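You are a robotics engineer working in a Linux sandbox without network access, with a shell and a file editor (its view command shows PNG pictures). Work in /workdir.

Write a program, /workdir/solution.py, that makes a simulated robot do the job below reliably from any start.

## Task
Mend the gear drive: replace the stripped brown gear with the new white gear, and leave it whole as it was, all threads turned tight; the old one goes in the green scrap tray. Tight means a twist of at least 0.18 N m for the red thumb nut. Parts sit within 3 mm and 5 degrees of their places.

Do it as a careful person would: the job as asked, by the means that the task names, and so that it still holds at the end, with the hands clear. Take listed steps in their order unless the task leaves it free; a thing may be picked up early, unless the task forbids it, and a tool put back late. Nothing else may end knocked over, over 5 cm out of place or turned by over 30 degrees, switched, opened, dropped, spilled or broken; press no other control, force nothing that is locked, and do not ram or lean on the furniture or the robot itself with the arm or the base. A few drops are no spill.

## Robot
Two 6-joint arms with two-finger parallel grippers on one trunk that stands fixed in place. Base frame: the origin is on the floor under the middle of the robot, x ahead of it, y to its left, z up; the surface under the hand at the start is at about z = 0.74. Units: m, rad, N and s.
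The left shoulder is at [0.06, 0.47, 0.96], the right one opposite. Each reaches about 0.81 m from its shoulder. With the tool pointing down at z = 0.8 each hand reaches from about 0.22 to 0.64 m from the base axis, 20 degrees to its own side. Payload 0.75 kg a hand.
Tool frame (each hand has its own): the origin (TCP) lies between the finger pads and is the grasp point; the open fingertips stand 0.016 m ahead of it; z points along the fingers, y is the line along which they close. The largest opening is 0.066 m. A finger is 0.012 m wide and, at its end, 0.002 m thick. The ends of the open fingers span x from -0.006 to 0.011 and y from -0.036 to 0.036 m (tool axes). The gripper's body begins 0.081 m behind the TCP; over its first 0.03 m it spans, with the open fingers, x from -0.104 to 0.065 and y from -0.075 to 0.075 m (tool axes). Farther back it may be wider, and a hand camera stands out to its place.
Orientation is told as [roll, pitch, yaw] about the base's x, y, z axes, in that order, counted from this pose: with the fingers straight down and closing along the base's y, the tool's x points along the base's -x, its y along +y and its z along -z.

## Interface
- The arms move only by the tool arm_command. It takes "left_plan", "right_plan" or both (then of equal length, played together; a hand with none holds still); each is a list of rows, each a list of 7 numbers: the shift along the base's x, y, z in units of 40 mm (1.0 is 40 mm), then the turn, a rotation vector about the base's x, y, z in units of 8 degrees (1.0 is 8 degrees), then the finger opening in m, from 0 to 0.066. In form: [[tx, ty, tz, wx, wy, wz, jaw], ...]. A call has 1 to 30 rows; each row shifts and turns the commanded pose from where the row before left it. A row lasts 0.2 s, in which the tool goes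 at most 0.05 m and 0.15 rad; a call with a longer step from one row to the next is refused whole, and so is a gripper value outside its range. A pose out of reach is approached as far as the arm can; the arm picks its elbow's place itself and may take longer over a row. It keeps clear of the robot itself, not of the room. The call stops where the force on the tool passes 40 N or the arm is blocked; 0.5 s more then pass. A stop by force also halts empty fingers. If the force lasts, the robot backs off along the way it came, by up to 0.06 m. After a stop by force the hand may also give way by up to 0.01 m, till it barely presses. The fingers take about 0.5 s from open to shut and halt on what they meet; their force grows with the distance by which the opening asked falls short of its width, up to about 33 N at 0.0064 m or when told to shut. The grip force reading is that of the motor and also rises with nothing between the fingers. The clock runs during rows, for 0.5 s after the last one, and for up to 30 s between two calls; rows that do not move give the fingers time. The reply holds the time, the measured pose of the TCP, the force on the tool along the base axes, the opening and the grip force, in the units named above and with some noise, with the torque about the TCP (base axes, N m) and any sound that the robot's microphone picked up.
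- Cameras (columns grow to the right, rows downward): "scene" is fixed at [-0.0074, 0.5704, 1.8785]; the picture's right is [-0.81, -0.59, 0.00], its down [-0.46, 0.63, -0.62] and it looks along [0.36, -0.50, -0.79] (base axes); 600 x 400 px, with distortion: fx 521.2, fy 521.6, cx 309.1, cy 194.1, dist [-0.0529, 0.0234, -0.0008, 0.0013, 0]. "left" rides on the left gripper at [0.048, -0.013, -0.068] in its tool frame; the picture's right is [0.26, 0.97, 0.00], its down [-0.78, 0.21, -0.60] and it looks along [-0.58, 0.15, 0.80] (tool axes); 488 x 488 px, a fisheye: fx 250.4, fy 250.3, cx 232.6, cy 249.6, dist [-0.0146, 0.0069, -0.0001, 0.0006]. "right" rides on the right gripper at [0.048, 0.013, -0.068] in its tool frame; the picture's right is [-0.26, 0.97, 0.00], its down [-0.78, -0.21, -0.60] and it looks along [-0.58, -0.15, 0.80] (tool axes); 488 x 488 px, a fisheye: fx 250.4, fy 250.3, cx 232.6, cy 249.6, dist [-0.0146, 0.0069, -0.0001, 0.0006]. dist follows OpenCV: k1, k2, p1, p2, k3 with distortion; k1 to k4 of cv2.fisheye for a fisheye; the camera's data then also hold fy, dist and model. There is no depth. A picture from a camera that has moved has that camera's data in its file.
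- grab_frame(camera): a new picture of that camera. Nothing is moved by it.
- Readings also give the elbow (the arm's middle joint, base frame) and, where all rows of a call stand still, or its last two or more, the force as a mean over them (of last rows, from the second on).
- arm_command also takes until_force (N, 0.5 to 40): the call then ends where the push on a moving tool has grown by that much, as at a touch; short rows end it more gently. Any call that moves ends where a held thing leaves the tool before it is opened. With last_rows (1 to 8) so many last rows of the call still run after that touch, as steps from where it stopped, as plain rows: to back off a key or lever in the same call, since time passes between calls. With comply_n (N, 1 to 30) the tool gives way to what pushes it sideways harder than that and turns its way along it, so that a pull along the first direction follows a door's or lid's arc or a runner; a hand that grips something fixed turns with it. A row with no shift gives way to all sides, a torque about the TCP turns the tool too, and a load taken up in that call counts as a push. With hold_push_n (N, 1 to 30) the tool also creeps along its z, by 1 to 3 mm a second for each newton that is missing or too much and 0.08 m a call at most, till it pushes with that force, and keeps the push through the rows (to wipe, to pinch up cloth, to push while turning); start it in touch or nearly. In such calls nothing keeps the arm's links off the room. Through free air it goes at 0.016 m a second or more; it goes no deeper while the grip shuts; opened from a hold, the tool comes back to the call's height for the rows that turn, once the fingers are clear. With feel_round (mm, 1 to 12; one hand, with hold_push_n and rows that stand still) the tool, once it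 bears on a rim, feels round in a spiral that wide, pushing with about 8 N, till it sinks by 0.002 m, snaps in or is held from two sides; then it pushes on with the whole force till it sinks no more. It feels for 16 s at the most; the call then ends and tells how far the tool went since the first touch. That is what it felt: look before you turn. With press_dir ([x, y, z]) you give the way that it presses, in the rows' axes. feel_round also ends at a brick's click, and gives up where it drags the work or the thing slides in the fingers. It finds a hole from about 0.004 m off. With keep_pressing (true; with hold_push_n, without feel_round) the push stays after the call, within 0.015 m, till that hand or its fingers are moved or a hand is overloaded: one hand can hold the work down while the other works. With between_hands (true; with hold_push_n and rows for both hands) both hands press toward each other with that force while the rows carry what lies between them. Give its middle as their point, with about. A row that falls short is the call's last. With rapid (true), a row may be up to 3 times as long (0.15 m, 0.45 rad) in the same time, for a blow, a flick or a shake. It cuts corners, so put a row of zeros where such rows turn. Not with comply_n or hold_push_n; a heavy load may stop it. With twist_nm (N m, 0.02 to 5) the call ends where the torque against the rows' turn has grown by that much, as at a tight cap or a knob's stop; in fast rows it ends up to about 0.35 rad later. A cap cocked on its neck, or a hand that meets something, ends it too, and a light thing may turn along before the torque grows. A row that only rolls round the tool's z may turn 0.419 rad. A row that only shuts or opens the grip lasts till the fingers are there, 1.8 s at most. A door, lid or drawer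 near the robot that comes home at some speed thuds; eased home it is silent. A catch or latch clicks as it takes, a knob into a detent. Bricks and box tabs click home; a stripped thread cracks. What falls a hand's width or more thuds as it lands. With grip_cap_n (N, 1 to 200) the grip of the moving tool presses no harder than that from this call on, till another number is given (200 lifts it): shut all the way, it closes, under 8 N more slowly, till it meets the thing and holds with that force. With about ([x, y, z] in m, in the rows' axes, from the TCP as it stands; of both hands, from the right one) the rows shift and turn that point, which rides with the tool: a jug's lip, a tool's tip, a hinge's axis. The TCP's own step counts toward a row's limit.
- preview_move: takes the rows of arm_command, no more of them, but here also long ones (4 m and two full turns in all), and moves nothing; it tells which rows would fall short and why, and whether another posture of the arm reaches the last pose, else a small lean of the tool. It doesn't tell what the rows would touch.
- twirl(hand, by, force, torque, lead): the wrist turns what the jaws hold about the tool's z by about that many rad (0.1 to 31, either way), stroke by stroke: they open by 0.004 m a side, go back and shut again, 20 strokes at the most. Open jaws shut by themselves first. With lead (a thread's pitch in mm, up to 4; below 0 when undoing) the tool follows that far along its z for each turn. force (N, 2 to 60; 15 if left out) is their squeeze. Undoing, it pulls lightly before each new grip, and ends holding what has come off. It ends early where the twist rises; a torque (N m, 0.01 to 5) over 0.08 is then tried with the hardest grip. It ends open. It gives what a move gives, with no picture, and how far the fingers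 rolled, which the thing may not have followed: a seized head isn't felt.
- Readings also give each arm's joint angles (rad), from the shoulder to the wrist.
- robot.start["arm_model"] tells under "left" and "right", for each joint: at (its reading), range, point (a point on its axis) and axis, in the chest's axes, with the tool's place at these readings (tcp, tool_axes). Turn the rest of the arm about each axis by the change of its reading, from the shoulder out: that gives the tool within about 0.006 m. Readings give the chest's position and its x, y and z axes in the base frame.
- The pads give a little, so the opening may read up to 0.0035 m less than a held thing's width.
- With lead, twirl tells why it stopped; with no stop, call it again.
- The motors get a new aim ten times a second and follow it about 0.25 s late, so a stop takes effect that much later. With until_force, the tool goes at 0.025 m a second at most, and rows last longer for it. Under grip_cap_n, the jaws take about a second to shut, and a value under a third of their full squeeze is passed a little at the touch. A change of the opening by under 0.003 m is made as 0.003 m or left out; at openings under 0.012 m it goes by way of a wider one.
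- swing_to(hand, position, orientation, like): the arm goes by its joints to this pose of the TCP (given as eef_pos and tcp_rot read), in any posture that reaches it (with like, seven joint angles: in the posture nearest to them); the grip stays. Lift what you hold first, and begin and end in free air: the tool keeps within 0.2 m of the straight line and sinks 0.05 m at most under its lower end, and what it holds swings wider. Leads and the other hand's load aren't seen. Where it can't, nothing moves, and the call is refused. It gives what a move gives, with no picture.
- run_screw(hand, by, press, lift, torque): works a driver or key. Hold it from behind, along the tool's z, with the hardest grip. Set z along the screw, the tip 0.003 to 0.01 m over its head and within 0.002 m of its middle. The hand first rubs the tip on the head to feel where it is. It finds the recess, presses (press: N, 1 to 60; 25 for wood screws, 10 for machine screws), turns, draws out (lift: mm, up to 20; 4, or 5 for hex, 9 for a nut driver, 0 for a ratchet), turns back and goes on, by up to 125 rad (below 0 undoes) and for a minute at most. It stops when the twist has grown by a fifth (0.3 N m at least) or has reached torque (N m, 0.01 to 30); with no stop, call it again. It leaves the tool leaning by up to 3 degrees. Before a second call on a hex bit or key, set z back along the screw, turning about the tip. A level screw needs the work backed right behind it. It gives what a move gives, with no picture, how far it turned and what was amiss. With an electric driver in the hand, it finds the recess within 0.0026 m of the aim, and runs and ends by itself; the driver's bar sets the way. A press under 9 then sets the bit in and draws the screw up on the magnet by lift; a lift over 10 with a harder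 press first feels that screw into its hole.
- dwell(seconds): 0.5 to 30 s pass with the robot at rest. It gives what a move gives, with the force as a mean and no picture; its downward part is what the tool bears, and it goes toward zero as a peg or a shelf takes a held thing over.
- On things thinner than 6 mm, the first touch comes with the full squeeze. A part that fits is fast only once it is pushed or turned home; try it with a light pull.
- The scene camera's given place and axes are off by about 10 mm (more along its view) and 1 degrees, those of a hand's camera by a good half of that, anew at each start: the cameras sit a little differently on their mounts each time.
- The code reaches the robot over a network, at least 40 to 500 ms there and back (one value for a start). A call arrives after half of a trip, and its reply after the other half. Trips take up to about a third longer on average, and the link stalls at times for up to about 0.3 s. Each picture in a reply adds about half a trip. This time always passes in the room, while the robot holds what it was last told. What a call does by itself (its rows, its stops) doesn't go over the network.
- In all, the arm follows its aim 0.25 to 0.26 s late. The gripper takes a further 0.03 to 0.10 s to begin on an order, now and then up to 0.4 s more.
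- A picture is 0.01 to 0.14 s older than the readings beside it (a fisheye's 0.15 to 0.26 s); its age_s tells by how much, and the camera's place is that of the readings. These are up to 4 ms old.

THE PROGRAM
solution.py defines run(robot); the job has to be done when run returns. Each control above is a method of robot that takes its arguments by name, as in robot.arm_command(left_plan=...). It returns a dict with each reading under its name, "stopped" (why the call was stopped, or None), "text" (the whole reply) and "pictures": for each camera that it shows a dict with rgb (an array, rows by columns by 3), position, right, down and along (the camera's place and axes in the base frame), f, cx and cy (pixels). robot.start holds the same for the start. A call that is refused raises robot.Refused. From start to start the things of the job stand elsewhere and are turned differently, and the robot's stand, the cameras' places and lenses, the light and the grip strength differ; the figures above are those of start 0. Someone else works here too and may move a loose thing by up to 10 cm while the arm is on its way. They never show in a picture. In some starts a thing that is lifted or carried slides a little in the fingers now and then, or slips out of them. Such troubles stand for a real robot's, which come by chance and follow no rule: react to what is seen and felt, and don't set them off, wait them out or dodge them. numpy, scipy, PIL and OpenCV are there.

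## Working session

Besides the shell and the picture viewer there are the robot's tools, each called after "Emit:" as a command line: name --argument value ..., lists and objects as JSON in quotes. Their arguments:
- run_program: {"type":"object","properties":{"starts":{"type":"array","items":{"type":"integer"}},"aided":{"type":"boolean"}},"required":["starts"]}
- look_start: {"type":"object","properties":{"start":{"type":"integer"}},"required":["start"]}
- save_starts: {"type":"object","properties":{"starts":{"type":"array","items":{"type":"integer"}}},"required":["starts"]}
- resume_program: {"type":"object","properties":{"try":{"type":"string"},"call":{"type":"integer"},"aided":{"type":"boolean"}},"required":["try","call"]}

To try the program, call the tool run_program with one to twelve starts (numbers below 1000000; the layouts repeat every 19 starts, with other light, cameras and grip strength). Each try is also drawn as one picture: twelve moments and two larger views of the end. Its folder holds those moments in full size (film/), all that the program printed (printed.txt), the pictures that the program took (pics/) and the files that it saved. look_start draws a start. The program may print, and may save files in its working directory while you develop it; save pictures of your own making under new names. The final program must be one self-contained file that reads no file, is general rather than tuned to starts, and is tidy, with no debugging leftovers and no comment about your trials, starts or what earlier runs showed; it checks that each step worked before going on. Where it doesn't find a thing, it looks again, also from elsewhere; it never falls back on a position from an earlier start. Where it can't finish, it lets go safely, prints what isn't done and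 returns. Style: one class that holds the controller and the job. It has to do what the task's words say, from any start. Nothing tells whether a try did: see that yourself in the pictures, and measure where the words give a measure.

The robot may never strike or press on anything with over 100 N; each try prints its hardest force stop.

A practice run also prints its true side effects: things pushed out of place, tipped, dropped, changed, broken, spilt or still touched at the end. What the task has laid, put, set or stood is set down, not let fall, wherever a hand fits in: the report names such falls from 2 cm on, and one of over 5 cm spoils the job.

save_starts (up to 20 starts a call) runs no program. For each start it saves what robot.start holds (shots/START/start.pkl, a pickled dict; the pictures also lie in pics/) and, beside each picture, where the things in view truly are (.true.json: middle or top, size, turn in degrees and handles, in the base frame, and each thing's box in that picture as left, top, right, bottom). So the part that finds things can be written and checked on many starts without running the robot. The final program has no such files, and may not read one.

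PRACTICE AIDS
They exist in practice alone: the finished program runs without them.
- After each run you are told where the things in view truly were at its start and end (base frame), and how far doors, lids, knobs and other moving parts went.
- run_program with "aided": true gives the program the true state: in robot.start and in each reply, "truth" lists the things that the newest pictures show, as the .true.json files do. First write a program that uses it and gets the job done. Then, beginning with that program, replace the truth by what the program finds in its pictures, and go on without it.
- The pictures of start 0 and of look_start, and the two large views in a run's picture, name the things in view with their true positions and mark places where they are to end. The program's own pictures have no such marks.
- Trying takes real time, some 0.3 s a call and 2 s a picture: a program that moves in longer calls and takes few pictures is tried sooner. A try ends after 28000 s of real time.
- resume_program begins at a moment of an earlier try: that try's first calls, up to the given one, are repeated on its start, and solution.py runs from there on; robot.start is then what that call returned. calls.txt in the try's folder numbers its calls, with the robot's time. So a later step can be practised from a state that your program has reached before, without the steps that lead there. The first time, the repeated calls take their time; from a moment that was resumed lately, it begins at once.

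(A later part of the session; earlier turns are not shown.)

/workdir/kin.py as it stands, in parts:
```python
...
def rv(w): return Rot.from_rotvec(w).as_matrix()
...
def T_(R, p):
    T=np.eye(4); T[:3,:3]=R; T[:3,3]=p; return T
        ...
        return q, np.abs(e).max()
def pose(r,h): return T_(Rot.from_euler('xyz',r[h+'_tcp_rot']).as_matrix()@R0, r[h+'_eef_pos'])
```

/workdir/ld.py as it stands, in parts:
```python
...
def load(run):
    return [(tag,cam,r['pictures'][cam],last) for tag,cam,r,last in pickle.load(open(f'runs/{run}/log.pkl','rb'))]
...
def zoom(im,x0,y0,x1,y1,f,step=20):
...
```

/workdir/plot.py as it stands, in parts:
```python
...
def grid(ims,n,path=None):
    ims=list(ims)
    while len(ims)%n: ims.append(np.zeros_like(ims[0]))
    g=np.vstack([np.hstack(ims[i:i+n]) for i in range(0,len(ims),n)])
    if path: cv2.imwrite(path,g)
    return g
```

View /workdir/v/a.png

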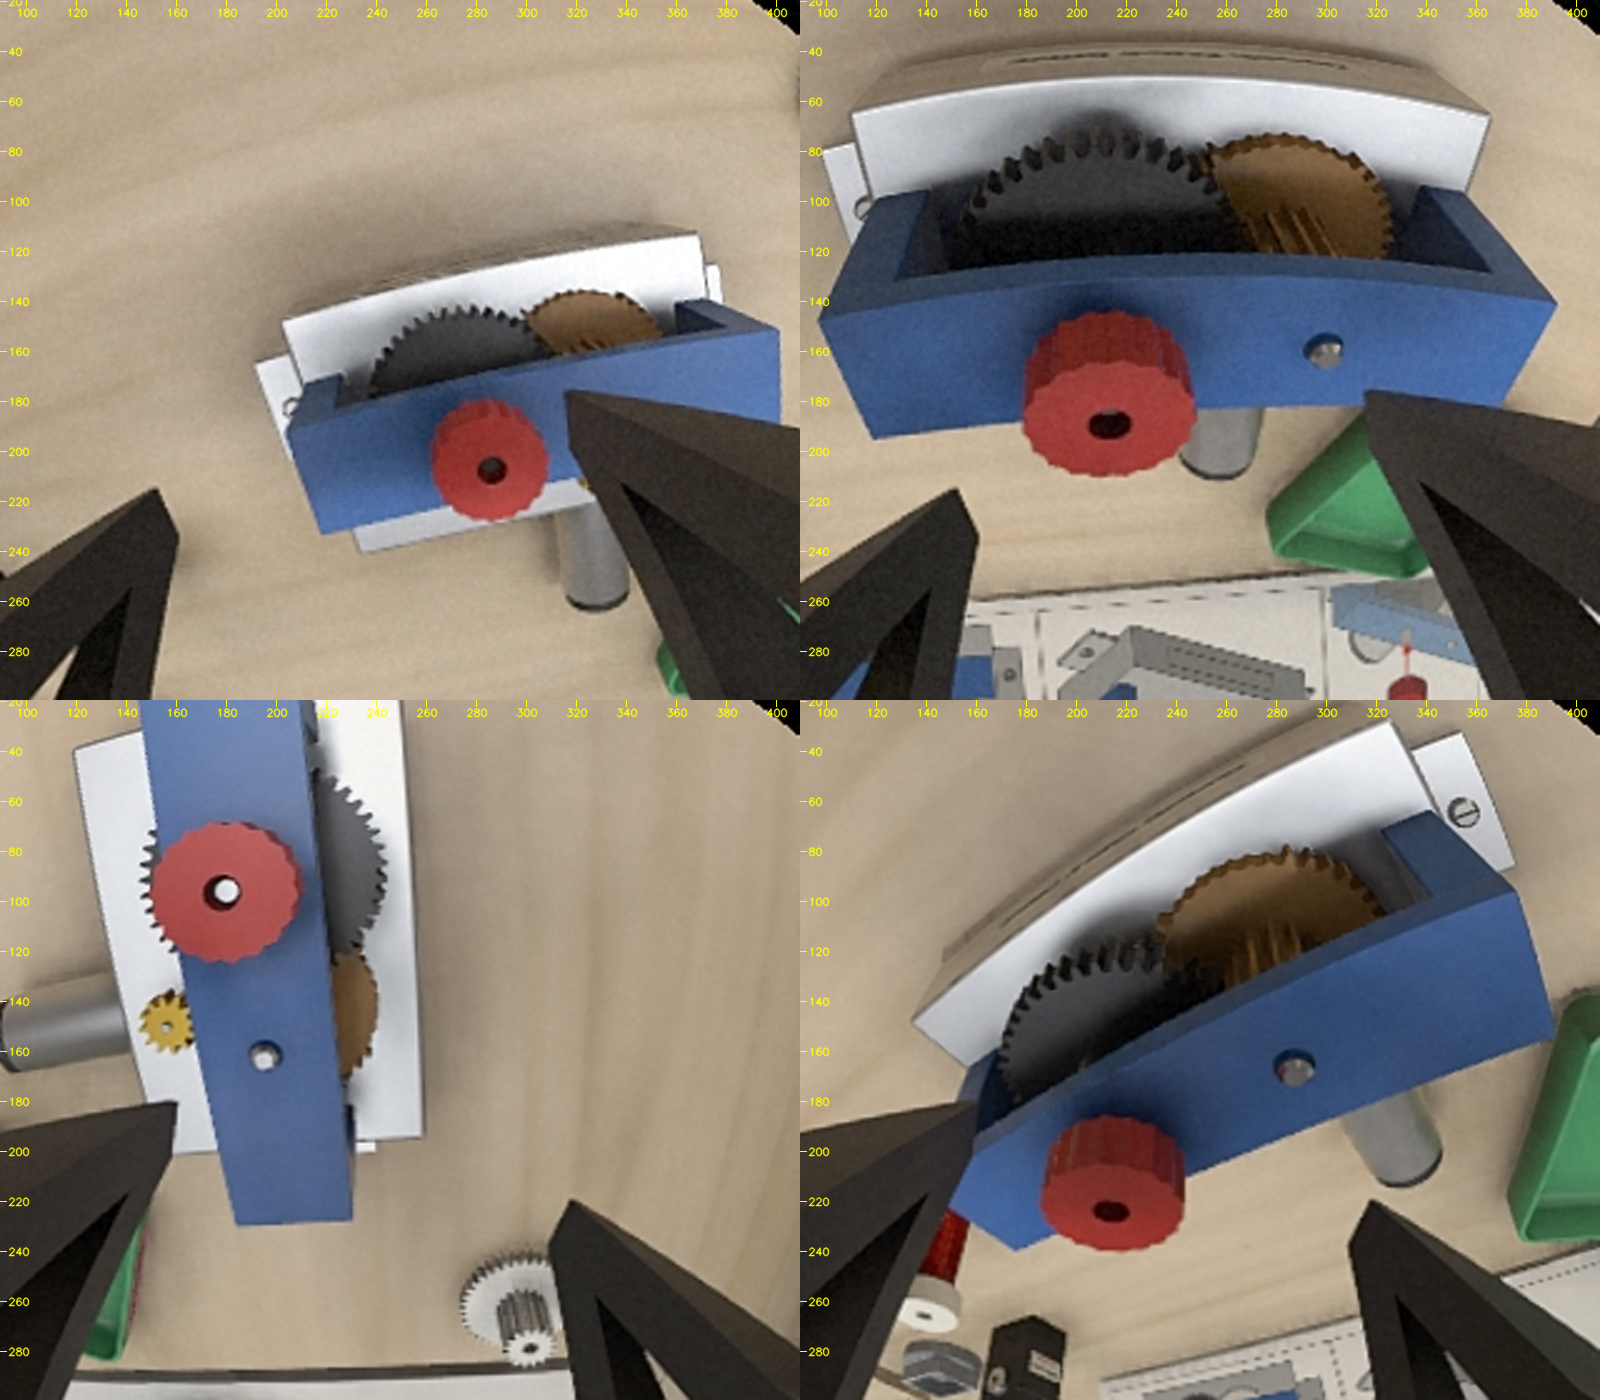

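```bash
cd /workdir; cat > vis0.py <<'EOF'
import numpy as np, cv2
from kin import *
def inv(T):
    return T_(T[:3,:3].T,-T[:3,:3].T@T[:3,3])
def ap(T,P): return P@T[:3,:3].T+T[:3,3]
def camT(p): return T_(Rot.from_matrix(np.c_[p['right'],p['down'],p['along']]).as_matrix(),p['position'])
def proj(p,X):
    r=np.hypot(X[...,0],X[...,1])+1e-12; th=np.arctan2(r,X[...,2]); k=p['dist']; t2=th*th
    d=th*(1+t2*(k[0]+t2*(k[1]+t2*(k[2]+t2*k[3]))))/r
    return np.stack([p['cx']+p['f']*d*X[...,0],p['cy']+p['fy']*d*X[...,1]],-1)
def ray(p,uv):
    uv=np.asarray(uv,float); x=(uv[...,0]-p['cx'])/p['f']; y=(uv[...,1]-p['cy'])/p['fy']; d=np.hypot(x,y)+1e-12; k=p['dist']; th=d.copy()
    for i in range(5):
        t2=th*th; th=d/(1+t2*(k[0]+t2*(k[1]+t2*(k[2]+t2*k[3]))))
    s=np.sin(th)/d
    return np.stack([x*s,y*s,np.cos(th)],-1)
def line(a,b,n):
    a=np.array(a,float); b=np.array(b,float); t=(np.arange(n)+.5)/n
    return np.c_[a+t[:,None]*(b-a), np.tile((b-a)/np.linalg.norm(b-a),(n,1))]
def loop(pts,ns):
    return np.vstack([line(pts[i],pts[(i+1)%len(pts)],ns[i%len(ns)]) for i in range(len(pts))])
def circle(c,r,n):
    a=np.arange(n)*2*np.pi/n; z=0*a
    return np.c_[c[0]+r*np.cos(a),c[1]+r*np.sin(a),c[2]+z,-np.sin(a),np.cos(a),z]
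def hidden(eye,P,boxes=(),cyls=(),m=0.0004):
    D=eye-P; out=np.zeros(len(P),bool); D=np.where(np.abs(D)<1e-9,1e-9,D)
    for lo,hi in boxes:
        a=(np.array(lo)+m-P)/D; b=(np.array(hi)-m-P)/D
        out|=np.maximum(np.minimum(a,b).max(1),0)<np.minimum(np.maximum(a,b).min(1),1)
    for x,y,r,z0,z1 in cyls:
        q=P[:,:2]-[x,y]; A=(D[:,:2]**2).sum(1); B=(q*D[:,:2]).sum(1); disc=B*B-A*((q*q).sum(1)-(r-m)**2); s=np.sqrt(np.maximum(disc,0))
        a=(z0+m-P[:,2])/D[:,2]; b=(z1-m-P[:,2])/D[:,2]
        out|=(disc>0)&(np.maximum.reduce([(-B-s)/A,np.minimum(a,b),0*a])<np.minimum.reduce([(-B+s)/A,np.maximum(a,b),0*a+1]))
    return out
def prep(p):
    return cv2.GaussianBlur(p['rgb'].astype(np.float32),(0,0),0.6)
def normals(p,T,E):
    u=proj(p,ap(T,E[:,:3])); v=proj(p,ap(T,E[:,:3]+1e-4*E[:,3:6]))-u
    v/=np.linalg.norm(v,axis=1)[:,None]+1e-12
    return u,np.c_[-v[:,1],v[:,0]]
def search(img,u,n,R,sig):
    s=np.arange(-R-1,R+1.01,0.5); t=np.c_[n[:,1],-n[:,0]]
    prof=0
    for k in (-1.2,0,1.2):
        g=(u[:,None]+s[None,:,None]*n[:,None]+k*t[:,None]).astype(np.float32)
        prof=prof+cv2.remap(img,g[...,0],g[...,1],cv2.INTER_CUBIC,borderMode=cv2.BORDER_REPLICATE)/3
    g=np.linalg.norm(prof[:,2:]-prof[:,:-2],axis=2); s=s[1:-1]
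    c=g[:,1:-1]; pk=(c>=g[:,:-2])&(c>g[:,2:])
    sc=pk*c/(c+10)*np.exp(-0.5*(s[1:-1]/sig)**2)
    j=sc.argmax(1); i=np.arange(len(u))
    a,b,c=g[i,j],g[i,j+1],g[i,j+2]
    return s[j+1]+0.25*(a-c)/np.minimum(a-2*b+c,-1e-6), b*pk[i,j]
def dT(x): return T_(rv(x[3:]),x[:3])
def draw(p,im,uvs,f,col=(0,255,0),o=(0,0)):
    for u in uvs: cv2.circle(im,(int(((u[0]-o[0]+.5)*f-.5)*8),int(((u[1]-o[1]+.5)*f-.5)*8)),8,col,-1,cv2.LINE_AA,3)
EOF
cat > fing.py <<'EOF'
from vis0 import *; from ld import *; from plot import *
from scipy.optimize import least_squares
L=load('004_start1')
p=L[0][2]; M=inv(pose(L[0][3],'right'))@camT(p); print(M.round(4))
pl=L[13][2]; print((inv(pose(L[13][3],'left'))@camT(pl)).round(4))
def onplane(uv,y):
    d=M[:3,:3]@ray(p,uv); t=(y-M[1,3])/d[1]; return (M[:3,3]+t*d).round(4)
# hand-picked: g, side, A,B
obs={'A':[(.066,1,315.5,175.3),(.066,-1,151.5,214.3),(.035,1,276.5,182.5),(.035,-1,186.5,205),(.02,1,257,187),(.02,-1,204,200)],
'B':[(.066,1,317,199),(.066,-1,160.5,234),(.035,1,280,205),(.035,-1,194.5,225),(.02,-1,211.5,221)]}
def res(x):
    r=[]
    for k,P in (('A',x[3:6]),('B',x[6:9])):
        for g,s,u,v in obs[k]:
            X=np.array([P[0],s*(g/2+P[1]),P[2]]); r+=list(proj(p,ap(inv(M),X-x[:3]))-[u,v])
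    return np.r_[r,x[0]*1e3,x[2]*1e3]
o=least_squares(res,[0,0,0,.006,0,.016,-.006,0,.016]); print(o.x.round(4),o.fun.round(1))
EOF
python3 fing.py
```

```text
[[-2.558e-01 -7.762e-01 -5.763e-01  4.740e-02]
 [ 9.667e-01 -2.056e-01 -1.522e-01  1.200e-02]
 [-4.000e-04 -5.961e-01  8.029e-01 -6.890e-02]
 [ 0.000e+00  0.000e+00  0.000e+00  1.000e+00]]
[[ 2.546e-01 -7.755e-01 -5.777e-01  4.690e-02]
 [ 9.671e-01  2.044e-01  1.518e-01 -1.360e-02]
 [ 4.000e-04 -5.973e-01  8.020e-01 -6.840e-02]
 [ 0.000e+00  0.000e+00  0.000e+00  1.000e+00]]
[-0.     -0.0012  0.      0.0102  0.0006  0.0192  0.0009  0.0001  0.0182] [-0.2 -0.1  0.3  0.1 -0.1  0.4 -0.5 -0.3  0.1  0.1 -0.1 -0.   0.5 -1.
  0.3 -0.2 -0.1  0.7 -0.1  0.3  0.3  0.1 -0.   0. ]
```

```bash
cd /workdir; cat > fing2.py <<'EOF'
from vis0 import *; from ld import *; from plot import *
from scipy.optimize import least_squares
np.set_printoptions(precision=4,suppress=True,linewidth=170)
import pickle
pics=[]
Ms={'left':[],'right':[]}
for s in range(19):
    st=pickle.load(open(f'shots/{s}/start.pkl','rb'))
    for h in ('right','left'):
        p=st['pictures'][h]; M=inv(pose(st,h))@camT(p); Ms[h].append(M)
        pics.append((s,h,p,M,st[h+'_grip_width']))
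    if s<4: print(p['f'],p['cx'],p['cy'],p['dist'],st['pictures']['right']['f'],st['left_grip_width'],st['right_grip_width'])
for h in Ms: print(np.mean(Ms[h],0)[:3],np.std(Ms[h],0).max())
L=load('004_start1')
p=L[0][2]; M=np.mean(Ms['right'],0)
obs={'A':[(.066,1,315.5,175.3),(.066,-1,151.5,214.3),(.035,1,276.5,182.5),(.035,-1,186.5,205),(.02,1,257,187),(.02,-1,204,200)],
'B':[(.066,1,317,199),(.066,-1,160.5,234),(.035,1,280,205),(.035,-1,194.5,225),(.02,-1,211.5,221)]}
def res(x):
    r=[]
    for k,P in (('A',x[3:6]),('B',x[6:9])):
        for g,s,u,v in obs[k]:
            X=np.array([P[0],s*(g/2+P[1]),P[2]]); r+=list(proj(p,ap(inv(M),X-x[:3]))-[u,v])
    return np.r_[r,x[0]*1e3,x[2]*1e3]
o=least_squares(res,[0,0,0,.006,0,.016,-.006,0,.016]); print(o.x.round(4))
def onplane(uv,y):
    d=M[:3,:3]@ray(p,uv); c=M[:3,3]+o.x[:3]; t=(y-c[1])/d[1]; return (c+t*d).round(4)
print('far edge',[onplane(u,-.033) for u in [(153,280),(144,340),(137,410)]],[onplane(u,.033) for u in [(345,245),(375,305),(405,380)]])
def tri(obs):
    def r(P): return np.concatenate([proj(p,ap(inv(M),np.array([P[0],s*(g/2+P[1]),P[2]])-o.x[:3]))-[u,v] for g,s,u,v in obs])
    q=least_squares(r,[0,0.005,-0.02]); return q.x.round(4),np.abs(q.fun).max().round(1)
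print('crotch',tri([(.066,1,337.5,212),(.066,-1,142,254),(.035,-1,180,245),(.02,-1,199.5,241),(.035,1,293,221)]))
print('hole base',tri([(.066,1,411,384),(.066,-1,119,417),(.035,-1,163,422),(.02,-1,188,423),(.035,1,355,402),(.02,1,326,409)]))
print('knuckle start',tri([(.066,1,418,224),(.035,-1,105,290),(.02,-1,137,283),(0,-1,187,274),(.02,1,301,247),(0,1,232,259)]))
EOF
python3 fing2.py
```

```text
250.4 232.6 249.6 [-0.0146  0.0069 -0.0001  0.0006] 250.4 0.0661 0.0661
250.4 232.6 249.6 [-0.0146  0.0069 -0.0001  0.0006] 250.4 0.066 0.066
250.4 232.6 249.6 [-0.0146  0.0069 -0.0001  0.0006] 250.4 0.066 0.066
250.4 232.6 249.6 [-0.0146  0.0069 -0.0001  0.0006] 250.4 0.0659 0.0659
[[ 0.2558 -0.7759 -0.5766  0.0473]
 [ 0.9667  0.2052  0.1528 -0.0125]
 [-0.0002 -0.5965  0.8026 -0.0684]] 0.0012663554695287258
[[-0.2559 -0.7758 -0.5767  0.0475]
 [ 0.9667 -0.2054 -0.1527  0.0125]
 [ 0.     -0.5966  0.8026 -0.0685]] 0.000993276984881247
[ 0.     -0.0017  0.      0.0103  0.0006  0.0196  0.0009  0.0001  0.0186]
far edge [array([-0.0043, -0.033 , -0.0046]), array([-0.0089, -0.033 , -0.0278]), array([-0.0131, -0.033 , -0.0502])] [array([-0.0001,  0.033 , -0.0118]), array([-0.0012,  0.033 , -0.0349]), array([-0.0021,  0.033 , -0.0549])]
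crotch (array([0.0039, 0.0022, 0.0011]), np.float64(0.6))
hole base (array([-0.0143,  0.007 , -0.053 ]), np.float64(1.2))
knuckle start (array([ 0.0223,  0.0046, -0.037 ]), np.float64(5.2))
```

```bash
cd /workdir; cat > fing3.py <<'EOF'
from vis0 import *; from ld import *; from plot import *
from scipy.optimize import least_squares
from scipy.sparse import lil_matrix
np.set_printoptions(precision=4,suppress=True,linewidth=170)
import pickle
groups=[]
def nominal(h):
    s=1 if h=='right' else -1
    R=np.array([[-s*0.2559,-0.7758,-0.5767],[0.9667,-s*0.2053,-s*0.1527],[0,-0.5966,0.8026]])
    return T_(Rot.from_matrix(R).as_matrix(),[0.0474,s*0.0125,-0.0685])
for s in range(19):
    st=pickle.load(open(f'shots/{s}/start.pkl','rb'))
    for h in ('right','left'):
        g=[(st['pictures'][h],st[h+'_grip_width'])]
        if s in (1,8): g+=[(l[2],l[3][h+'_grip_width']) for l in load(f'004_start{s}') if l[1]==h and l[0]=='jaw' and l[3][h+'_grip_width']>0.03]
        groups.append((s,h,g))
th0=np.array([0.0103,0.0006,0.0196, 0.0009,0.0001,0.0186, -0.012,0.003, 0.0103,0.002,0.0196, 0.022,0.028])
def edges(th,g):
    A=th[0:3];B=th[3:6];C=np.r_[th[6:8],-0.05];A2=th[8:11];D=np.r_[th[11:13],-0.02]
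    E=np.vstack([line(B,A,7)[1:-1],line(C,B,24)[:-1],line(A2,D,20)[1:]]); E[:,1]+=g/2
    E2=E*[1,-1,1,-1,1,-1]
    return np.vstack([E,E2])
def coarse(p,M,g,th):
    gray=np.log(cv2.GaussianBlur(p['rgb'].astype(np.float32).mean(2),(0,0),1.5)+10)
    E=edges(th,g); best=np.zeros(3)
    for step,n in((0.002,6),(0.0005,4)):
        G=best+step*np.stack(np.meshgrid(*[np.arange(-n,n+1)]*3),-1).reshape(-1,3)
        u,nn=normals(p,inv(M),E)
        U=proj(p,ap(inv(M),E[None,:,:3]-G[:,None]))
        f=lambda q:cv2.remap(gray,q[...,0].astype(np.float32),q[...,1].astype(np.float32),cv2.INTER_LINEAR,borderMode=cv2.BORDER_REPLICATE)
        sc=np.clip(f(U+3*nn)-f(U-3*nn),-0.8,0.8).mean(1)
        if step==0.002: sg=1 if sc.max()>-sc.min() else -1
        best=G[(sg*sc).argmax()]
    return best,sg,(sg*sc).max()
th=th0.copy(); X=[]
for s,h,g in groups:
    b,sg,sc=coarse(g[0][0],nominal(h),g[0][1],th); X.append(np.r_[b,0,0,0])
X=np.array(X)
def Mof(h,x): M=nominal(h); return T_(rv(x[3:])@M[:3,:3],M[:3,3]+x[:3])
imgs=[[prep(p) for p,w in g] for s,h,g in groups]
for it,(R,sig) in enumerate([(14,10),(8,5),(5,3),(3,2),(3,2)]):
    data=[]
    for (s,h,g),x,ims in zip(groups,X,imgs):
        d=[]
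        for (p,w),im in zip(g,ims):
            u,n=normals(p,inv(Mof(h,x)),edges(th,w)); o,c=search(im,u,n,R,sig); d.append((u+o[:,None]*n,n,c>8))
        data.append(d)
    def res(z):
        th=z[:13]; X=z[13:].reshape(-1,6); r=[]
        for (s,h,g),x,d in zip(groups,X,data):
            T=inv(Mof(h,x))
            for (p,w),(t,n,ok) in zip(g,d):
                e=((proj(p,ap(T,edges(th,w)[:,:3]))-t)*n).sum(1)*ok; r.append(np.sign(e)*np.sqrt(np.log1p((e/0.6)**2)))
            r.append(x/np.r_[[0.003]*3,[0.005]*3])
        r.append((th-th0)/0.005)
        return np.concatenate(r)
    z=np.r_[th,X.ravel()]; n=len(res(z)); S=lil_matrix((n,len(z)),dtype=int); S[:,:13]=1; k=0
    for i,d in enumerate(data):
        m=sum(len(x[0]) for x in d)+6; S[k:k+m,13+6*i:19+6*i]=1; k+=m
    o=least_squares(res,z,jac_sparsity=S,x_scale=0.001,max_nfev=25); th=o.x[:13]; X=o.x[13:].reshape(-1,6); print(o.cost,th)
print(X.mean(0),X.std(0)); print(X[:6]); print(X[16:18]); print(np.abs(X).max(0))
pickle.dump((th,{(s,h):Mof(h,x) for (s,h,g),x in zip(groups,X)}),open('fing.pkl','wb'))
V=[]
for i in (0,2,3,9):
    s,h,g=groups[i]; p,w=g[0]; im=zoom(bgr(p,0.6),60,130,440,460,2); draw(p,im,proj(p,ap(inv(Mof(h,X[i])),edges(th,w)[:,:3])),2,o=(60,130)); V.append(im)
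grid(V,2,'v/a.png')
EOF
time python3 fing3.py
```

```text
1638.1083335928047 [ 0.0072 -0.0002  0.0162 -0.0005 -0.0002  0.0155 -0.0244  0.0064  0.0126  0.0054  0.0061  0.0163  0.012 ]
536.3345446538933 [ 0.0106 -0.      0.0152 -0.0004 -0.0001  0.0148 -0.0239  0.0063  0.0101  0.0035  0.0134  0.0163  0.0158]
509.47812436094637 [ 0.0105  0.      0.0152 -0.0005 -0.0001  0.015  -0.0239  0.0063  0.0088  0.0012  0.0174  0.0163  0.0168]
457.7161113204288 [ 0.0103  0.      0.0152 -0.0005 -0.0001  0.015  -0.0239  0.0063  0.0084  0.0004  0.0188  0.0163  0.0169]
461.1794844244941 [ 0.0103  0.      0.0152 -0.0005 -0.0001  0.015  -0.0239  0.0063  0.0085  0.0005  0.0185  0.0163  0.0169]
[ 0.0002  0.0013  0.0001 -0.001   0.      0.0001] [0.0051 0.0028 0.0056 0.005  0.0047 0.0064]
[[ 0.0045  0.0022 -0.0048 -0.0022  0.0014 -0.0091]
 [ 0.0089 -0.0014 -0.0079 -0.004   0.0007 -0.0101]
 [-0.0012 -0.0015 -0.0035  0.0032  0.0016 -0.0022]
 [ 0.0011 -0.0035 -0.0053 -0.0094 -0.0031 -0.0074]
 [ 0.0066 -0.0034 -0.0009  0.0008  0.0004  0.0023]
 [-0.0035  0.0044  0.0016 -0.0094 -0.003   0.0002]]
[[ 0.      0.0051  0.0052  0.0006 -0.0055  0.0055]
 [ 0.0014 -0.0001  0.0067 -0.0016 -0.003  -0.0012]]
[0.0108 0.0079 0.0126 0.012  0.0108 0.0271]
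real	0m20.923s
user	0m20.860s
sys	0m0.284s
```

View /workdir/v/a.png

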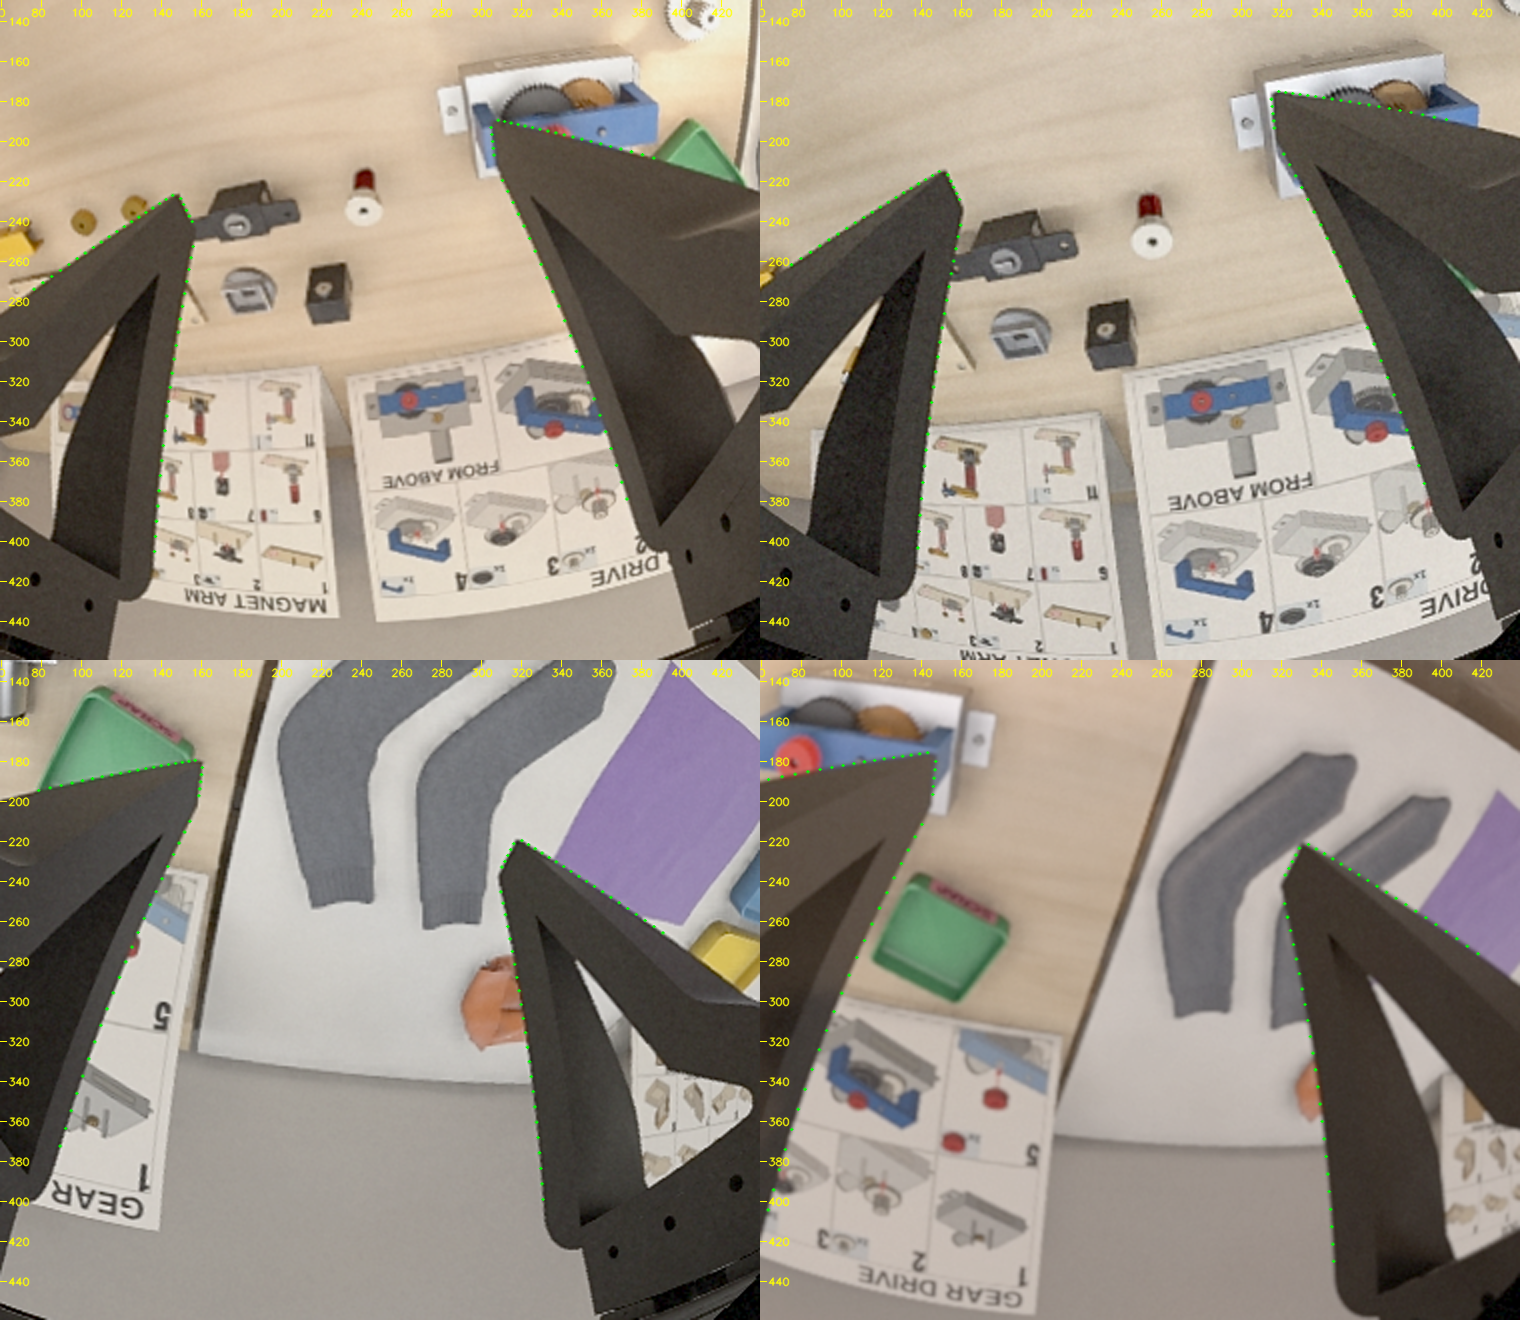

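```bash
cd /workdir; cat > drv.py <<'EOF'
from vis0 import *; from ld import *; from plot import *
from scipy.optimize import least_squares
from scipy.sparse import lil_matrix
from scipy.spatial import ConvexHull
np.set_printoptions(precision=4,suppress=True,linewidth=170)
import pickle
fth,MS=pickle.load(open('fing.pkl','rb'))
FING=np.array([[0.0105,0,0.0152],[-0.0005,0,0.015],[0.0105,0.002,0.0152],[-0.0239,0.0063,-0.05],[0.0163,0.018,-0.02],[0.021,0.03,-0.04],[0.03,0.006,-0.045],[0.03,0.04,-0.045],[-0.03,0.04,-0.07],[-0.03,0.01,-0.08],[0.02,0.04,-0.08]])
def fingers_hide(eye,P,g,m=0.001):
    out=np.zeros(len(P),bool); eq=ConvexHull(FING).equations
    for s in (1,-1):
        f=lambda X:(X*[1,s,1]-[0,g/2,0])@eq[:,:3].T+eq[:,3]-m
        a=f(P); b=f(eye[None]); t=a/(a-b+1e-12)
        lo=np.where(a>0,np.where(b>0,2,t),0).max(1); hi=np.where((b>0)&(a<=0),t,1).min(1)
        out|=lo<hi
    return out
names='x0 x1 y0 y1 bw bl bh bt bi nr nh ny hr ty tx0 tx1 tz sy sz sr'.split()
th0=np.array([-0.035,0.055,-0.07,0.07,0.015,0.064,0.043,0.035,0.052,0.0127,0.059,-0.019,0.003,0.092,-0.01,0.02,-0.027,0.019,0.043,0.0035])
def edges(th):
    g=dict(zip(names,th)); globals().update(g)
    E=[loop([(x0,y0,0),(x1,y0,0),(x1,y1,0),(x0,y1,0)],[18,28]),
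       loop([(-bw,-bl,bh),(bw,-bl,bh),(bw,bl,bh),(-bw,bl,bh)],[7,28])]
    for s in (1,-1):
        for x in (-bw,bw):
            E+=[line((x,s*bl,0),(x,s*bl,bh),7),line((x,s*bi,0),(x,s*bi,bt),6),line((x,s*bi,0),(x,s*bl,0),2)]
        E+=[line((s*bw,-bi,bt),(s*bw,bi,bt),20),line((-bw,s*bl,0),(bw,s*bl,0),5),line((-bw,s*bi,0),(bw,s*bi,0),5)]
        E+=[line((tx0,s*y1,tz),(tx0,s*ty,tz),4),line((tx1,s*y1,tz),(tx1,s*ty,tz),4),line((tx0,s*ty,tz),(tx1,s*ty,tz),7)]
    E+=[circle((0,ny,nh),nr,30),circle((0,ny,nh),hr,12),circle((0,ny,bh),nr,30),circle((0,sy,sz),sr,10)]
    return np.vstack(E)
def solids(th):
    edges(th)
    return [((x0,y0,-0.03),(x1,y1,0)),((-bw,-bl,bt),(bw,bl,bh)),((-bw,-bl,0),(bw,-bi,bh)),((-bw,bi,0),(bw,bl,bh))],[(0,ny,nr,bh,nh),(0,-0.019,0.029,0.009,0.018),(0,0.019,0.026,0,0.008),(0,0.019,0.009,0,0.033)]
views=[]
for s,run,y in ((1,'004_start1',0.01),(8,'004_start8',0.01)):
    for tag,h,p,last in load(run):
        if tag=='jaw': continue
        D=T_(np.eye(3),[0.424,y,0.77]); C=camT(p)
        Mg=inv(pose(last,h))@C
        views.append(dict(s=s,h=h,p=p,last=last,tag=tag,D=D,M=MS[s,h],T=inv(pose(last,h)@MS[s,h])@D,img=prep(p)))
def vis(v,th):
    E=edges(th); T=v['T']; eye=inv(T)[:3,3]; u=proj(v['p'],ap(T,E[:,:3]))
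    ok=~hidden(eye,E[:,:3],*solids(th))&~fingers_hide(v['M'][:3,3],ap(v['M']@T,E[:,:3]),0.066)
    return ok&(u.min(1)>6)&(u.max(1)<482)&(np.hypot(u[:,0]-232.6,u[:,1]-249.6)<265)
def coarse(v):
    # blue region alignment by rotation about the wrist + shift
    p=v['p']; im=v['img']; blue=((im[...,2]>1.25*im[...,0])&(im[...,2]>1.15*im[...,1])).astype(np.float32); blue=cv2.GaussianBlur(blue,(0,0),3)
    red=cv2.GaussianBlur(((im[...,0]>1.8*im[...,1])&(im[...,0]>1.8*im[...,2])).astype(np.float32),(0,0),3)
    P=np.array([(x,y,0.043) for x in(-.012,0,.012) for y in np.linspace(-.061,.061,13) if abs(y+.019)>.02]); N=circle((0,-.019,.059),0.01,12)[:,:3]
    G=0.002*np.stack(np.meshgrid(*[np.arange(-14,15)]*2,np.arange(-6,7)),-1).reshape(-1,3)
    f=lambda m,Q:(lambda q:cv2.remap(m,q[...,0].astype(np.float32),q[...,1].astype(np.float32),cv2.INTER_LINEAR).mean(1))(proj(p,ap(v['T'],Q[None]+G[:,None])))
    O=loop([(-.02,-.068,.043),(.018,-.068,.043),(.018,.068,.043),(-.02,.068,.043)],[4,12])[:,:3]
    sc=f(blue,P)+f(red,N)-0.5*f(blue,O)-0.3*f(red,circle((0,-.019,.059),0.016,12)[:,:3])
    v['T']=v['T']@T_(np.eye(3),G[sc.argmax()])
if __name__=='__main__':
    for v in views: coarse(v)
    th=th0.copy()
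    for it,(R,sig,tp) in enumerate([(12,8,1e-5),(12,8,.003),(10,6,.003),(8,5,.003),(6,4,.003),(4,2,.003),(3,1.5,.003)]):
        for v in views:
            ok=vis(v,th); u,n=normals(v['p'],v['T'],edges(th)); o,c=search(v['img'],u,n,R,sig); v['d']=(u+o[:,None]*n,n,ok&(c>5))
        K=len(th)
        def res(z):
            E=edges(z[:K])[:,:3]; r=[]
            for v,x in zip(views,z[K:].reshape(-1,6)):
                t,n,ok=v['d']; e=((proj(v['p'],ap(v['T']@dT(x),E[ok]))-t[ok])*n[ok]).sum(1); r.append(np.sign(e)*np.sqrt(np.log1p((e/(sig/3))**2)))
            w=np.full(K,tp); w[5]=1e-6
            r.append((z[:K]-th0)/w); return np.concatenate(r)
        z=np.r_[th,np.zeros(6*len(views))]; S=lil_matrix((len(res(z)),len(z)),dtype=int); S[:,:K]=1; k=0
        for i,v in enumerate(views):
            m=v['d'][2].sum(); S[k:k+m,K+6*i:K+6+6*i]=1; k+=m
        o=least_squares(res,z,jac_sparsity=S,x_scale='jac',max_nfev=15); th=o.x[:K]
        for v,x in zip(views,o.x[K:].reshape(-1,6)): v['T']=v['T']@dT(x)
        print(o.cost)
    print({k:round(x*1e3,2) for k,x in zip(names,th.tolist())})
    for v in views:
        true=v['D']@inv(v['T'])@inv(v['M']); rd=pose(v['last'],v['h'])
        print(v['s'],v['h'],v['tag'],np.round((true[:3,3]-rd[:3,3])*1e3,1),np.degrees(lg(true[:3,:3]@rd[:3,:3].T)).round(2),v['last'][v['h']+'_tcp_rot'])
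    pickle.dump((th,views),open('drv.pkl','wb'))
    V=[]
    for i in (1,6,13,22):
        v=views[i]; im=zoom(bgr(v['p'],0.8),80,10,420,290,2.2); draw(v['p'],im,proj(v['p'],ap(v['T'],edges(th)[vis(v,th),:3])),2.2,o=(80,10)); V.append(im)
    grid(V,2,'v/a.png')
EOF
time python3 drv.py
```

```text
2384.1950124543414
1052.2868517387315
763.1571843325809
772.3333197477161
855.9707790386517
1370.0194687142716
1720.402212507926
{'x0': -34.96, 'x1': 48.3, 'y0': -64.78, 'y1': 64.81, 'bw': 14.92, 'bl': 64.0, 'bh': 43.69, 'bt': 36.68, 'bi': 52.53, 'nr': 12.62, 'nh': 60.02, 'ny': -18.76, 'hr': 3.21, 'ty': 84.52, 'tx0': -19.77, 'tx1': 18.89, 'tz': -26.74, 'sy': 18.63, 'sz': 43.85, 'sr': 3.5}
1 right roll [ 2.4 -6.6  0.5] [-0.35  2.34 -1.43] [-0.021, -0.012, -1.197]
1 right roll [ 2.7 -6.3  0.4] [-0.27  2.25 -1.42] [-0.03, 0.002, -0.609]
1 right roll [ 2.9 -5.8  0.4] [-0.32  2.32 -1.45] [-0.021, 0.016, -0.007]
1 right roll [ 2.7 -5.5  0.5] [-0.27  2.38 -1.55] [-0.007, 0.019, 0.59]
1 right roll [ 2.5 -5.1  0.4] [-0.21  2.51 -1.53] [0.005, 0.026, 1.192]
1 right lean [ 3.9 -6.6 -1.4] [-0.07  2.35 -2.11] [-0.004, -0.358, 0.906]
1 right lean [ 5.7 -8.8 -3. ] [-0.24  2.11 -2.53] [-0.011, -0.48, 0.306]
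1 right lean [ 2.8 -4.6  0.5] [-0.04  2.73 -1.27] [0.014, -0.274, 1.396]
1 left roll [ 1.2 -4.3 -0.6] [ 1.94 -3.37  1.82] [-0.012, 0.036, -1.202]
1 left roll [ 1.5 -4.2 -0.5] [ 2.27 -3.63  1.92] [0.012, 0.037, -0.604]
1 left roll [ 1.6 -3.6 -0.5] [ 2.28 -3.45  1.75] [0.031, 0.028, -0.007]
1 left roll [ 1.6 -2.8 -0.6] [ 2.3  -3.54  1.8 ] [0.047, 0.005, 0.595]
1 left roll [ 1.3 -2.9 -0.3] [ 2.36 -3.39  1.91] [0.032, -0.018, 1.192]
1 left lean [-2.5 -7.2 -0. ] [ 1.   -2.06  0.75] [-0.004, -0.358, -0.89]
1 left lean [-2.  -9.7  3.9] [-0.27 -2.62  0.17] [0.007, -0.483, -0.302]
1 left lean [-0.7 -4.9 -1.7] [ 1.91 -2.25  1.89] [-0.016, -0.274, -1.394]
8 right roll [-1.2 -3.2  2.5] [ 1.94  3.48 -4.12] [-0.023, -0.014, -1.197]
8 right roll [-1.2 -3.2  2.6] [ 1.84  3.35 -4.1 ] [-0.024, 0.004, -0.613]
8 right roll [-1.1 -2.7  2.6] [ 2.    3.3  -4.16] [-0.021, 0.016, -0.014]
8 right roll [-0.9 -1.6  2.4] [ 2.01  3.48 -4.24] [-0.006, 0.024, 0.593]
8 right roll [-1.5 -1.5  2.5] [ 2.24  3.5  -4.2 ] [0.009, 0.026, 1.189]
8 right lean [ 6.6 -2.  -0.8] [ 1.45  7.24 -5.54] [-0.005, -0.353, 0.899]
8 right lean [ 9.7 -6.4 -2.5] [ 2.84  5.87 -0.36] [-0.01, -0.489, 0.3]
8 right lean [ 0.6 -1.8  4.7] [ 2.55  4.18 -4.12] [0.009, -0.272, 1.4]
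8 left roll [-0.6 -4.6  1.9] [-0.4  -1.66  3.37] [-0.007, 0.035, -1.197]
8 left roll [-0.8 -4.6  1.9] [-0.14 -2.06  3.41] [0.011, 0.033, -0.609]
8 left roll [ 0.  -4.1  1.6] [-0.07 -1.59  3.35] [0.028, 0.023, -0.009]
8 left roll [-0.5 -3.6  1.7] [-0.02 -1.83  3.31] [0.033, 0.002, 0.59]
8 left roll [-0.8 -3.4  1.6] [ 0.08 -1.74  3.3 ] [0.031, -0.019, 1.194]
8 left lean [-2.3 -6.1  3.3] [-1.28 -0.38  2.61] [0.001, -0.358, -0.895]
8 left lean [-3.  -7.8  4.7] [-2.54 -0.85  1.8 ] [0.011, -0.485, -0.3]
8 left lean [-1.  -4.7  2.1] [-0.35 -0.45  3.45] [-0.014, -0.272, -1.394]
real	0m11.993s
user	0m11.748s
sys	0m0.480s
```

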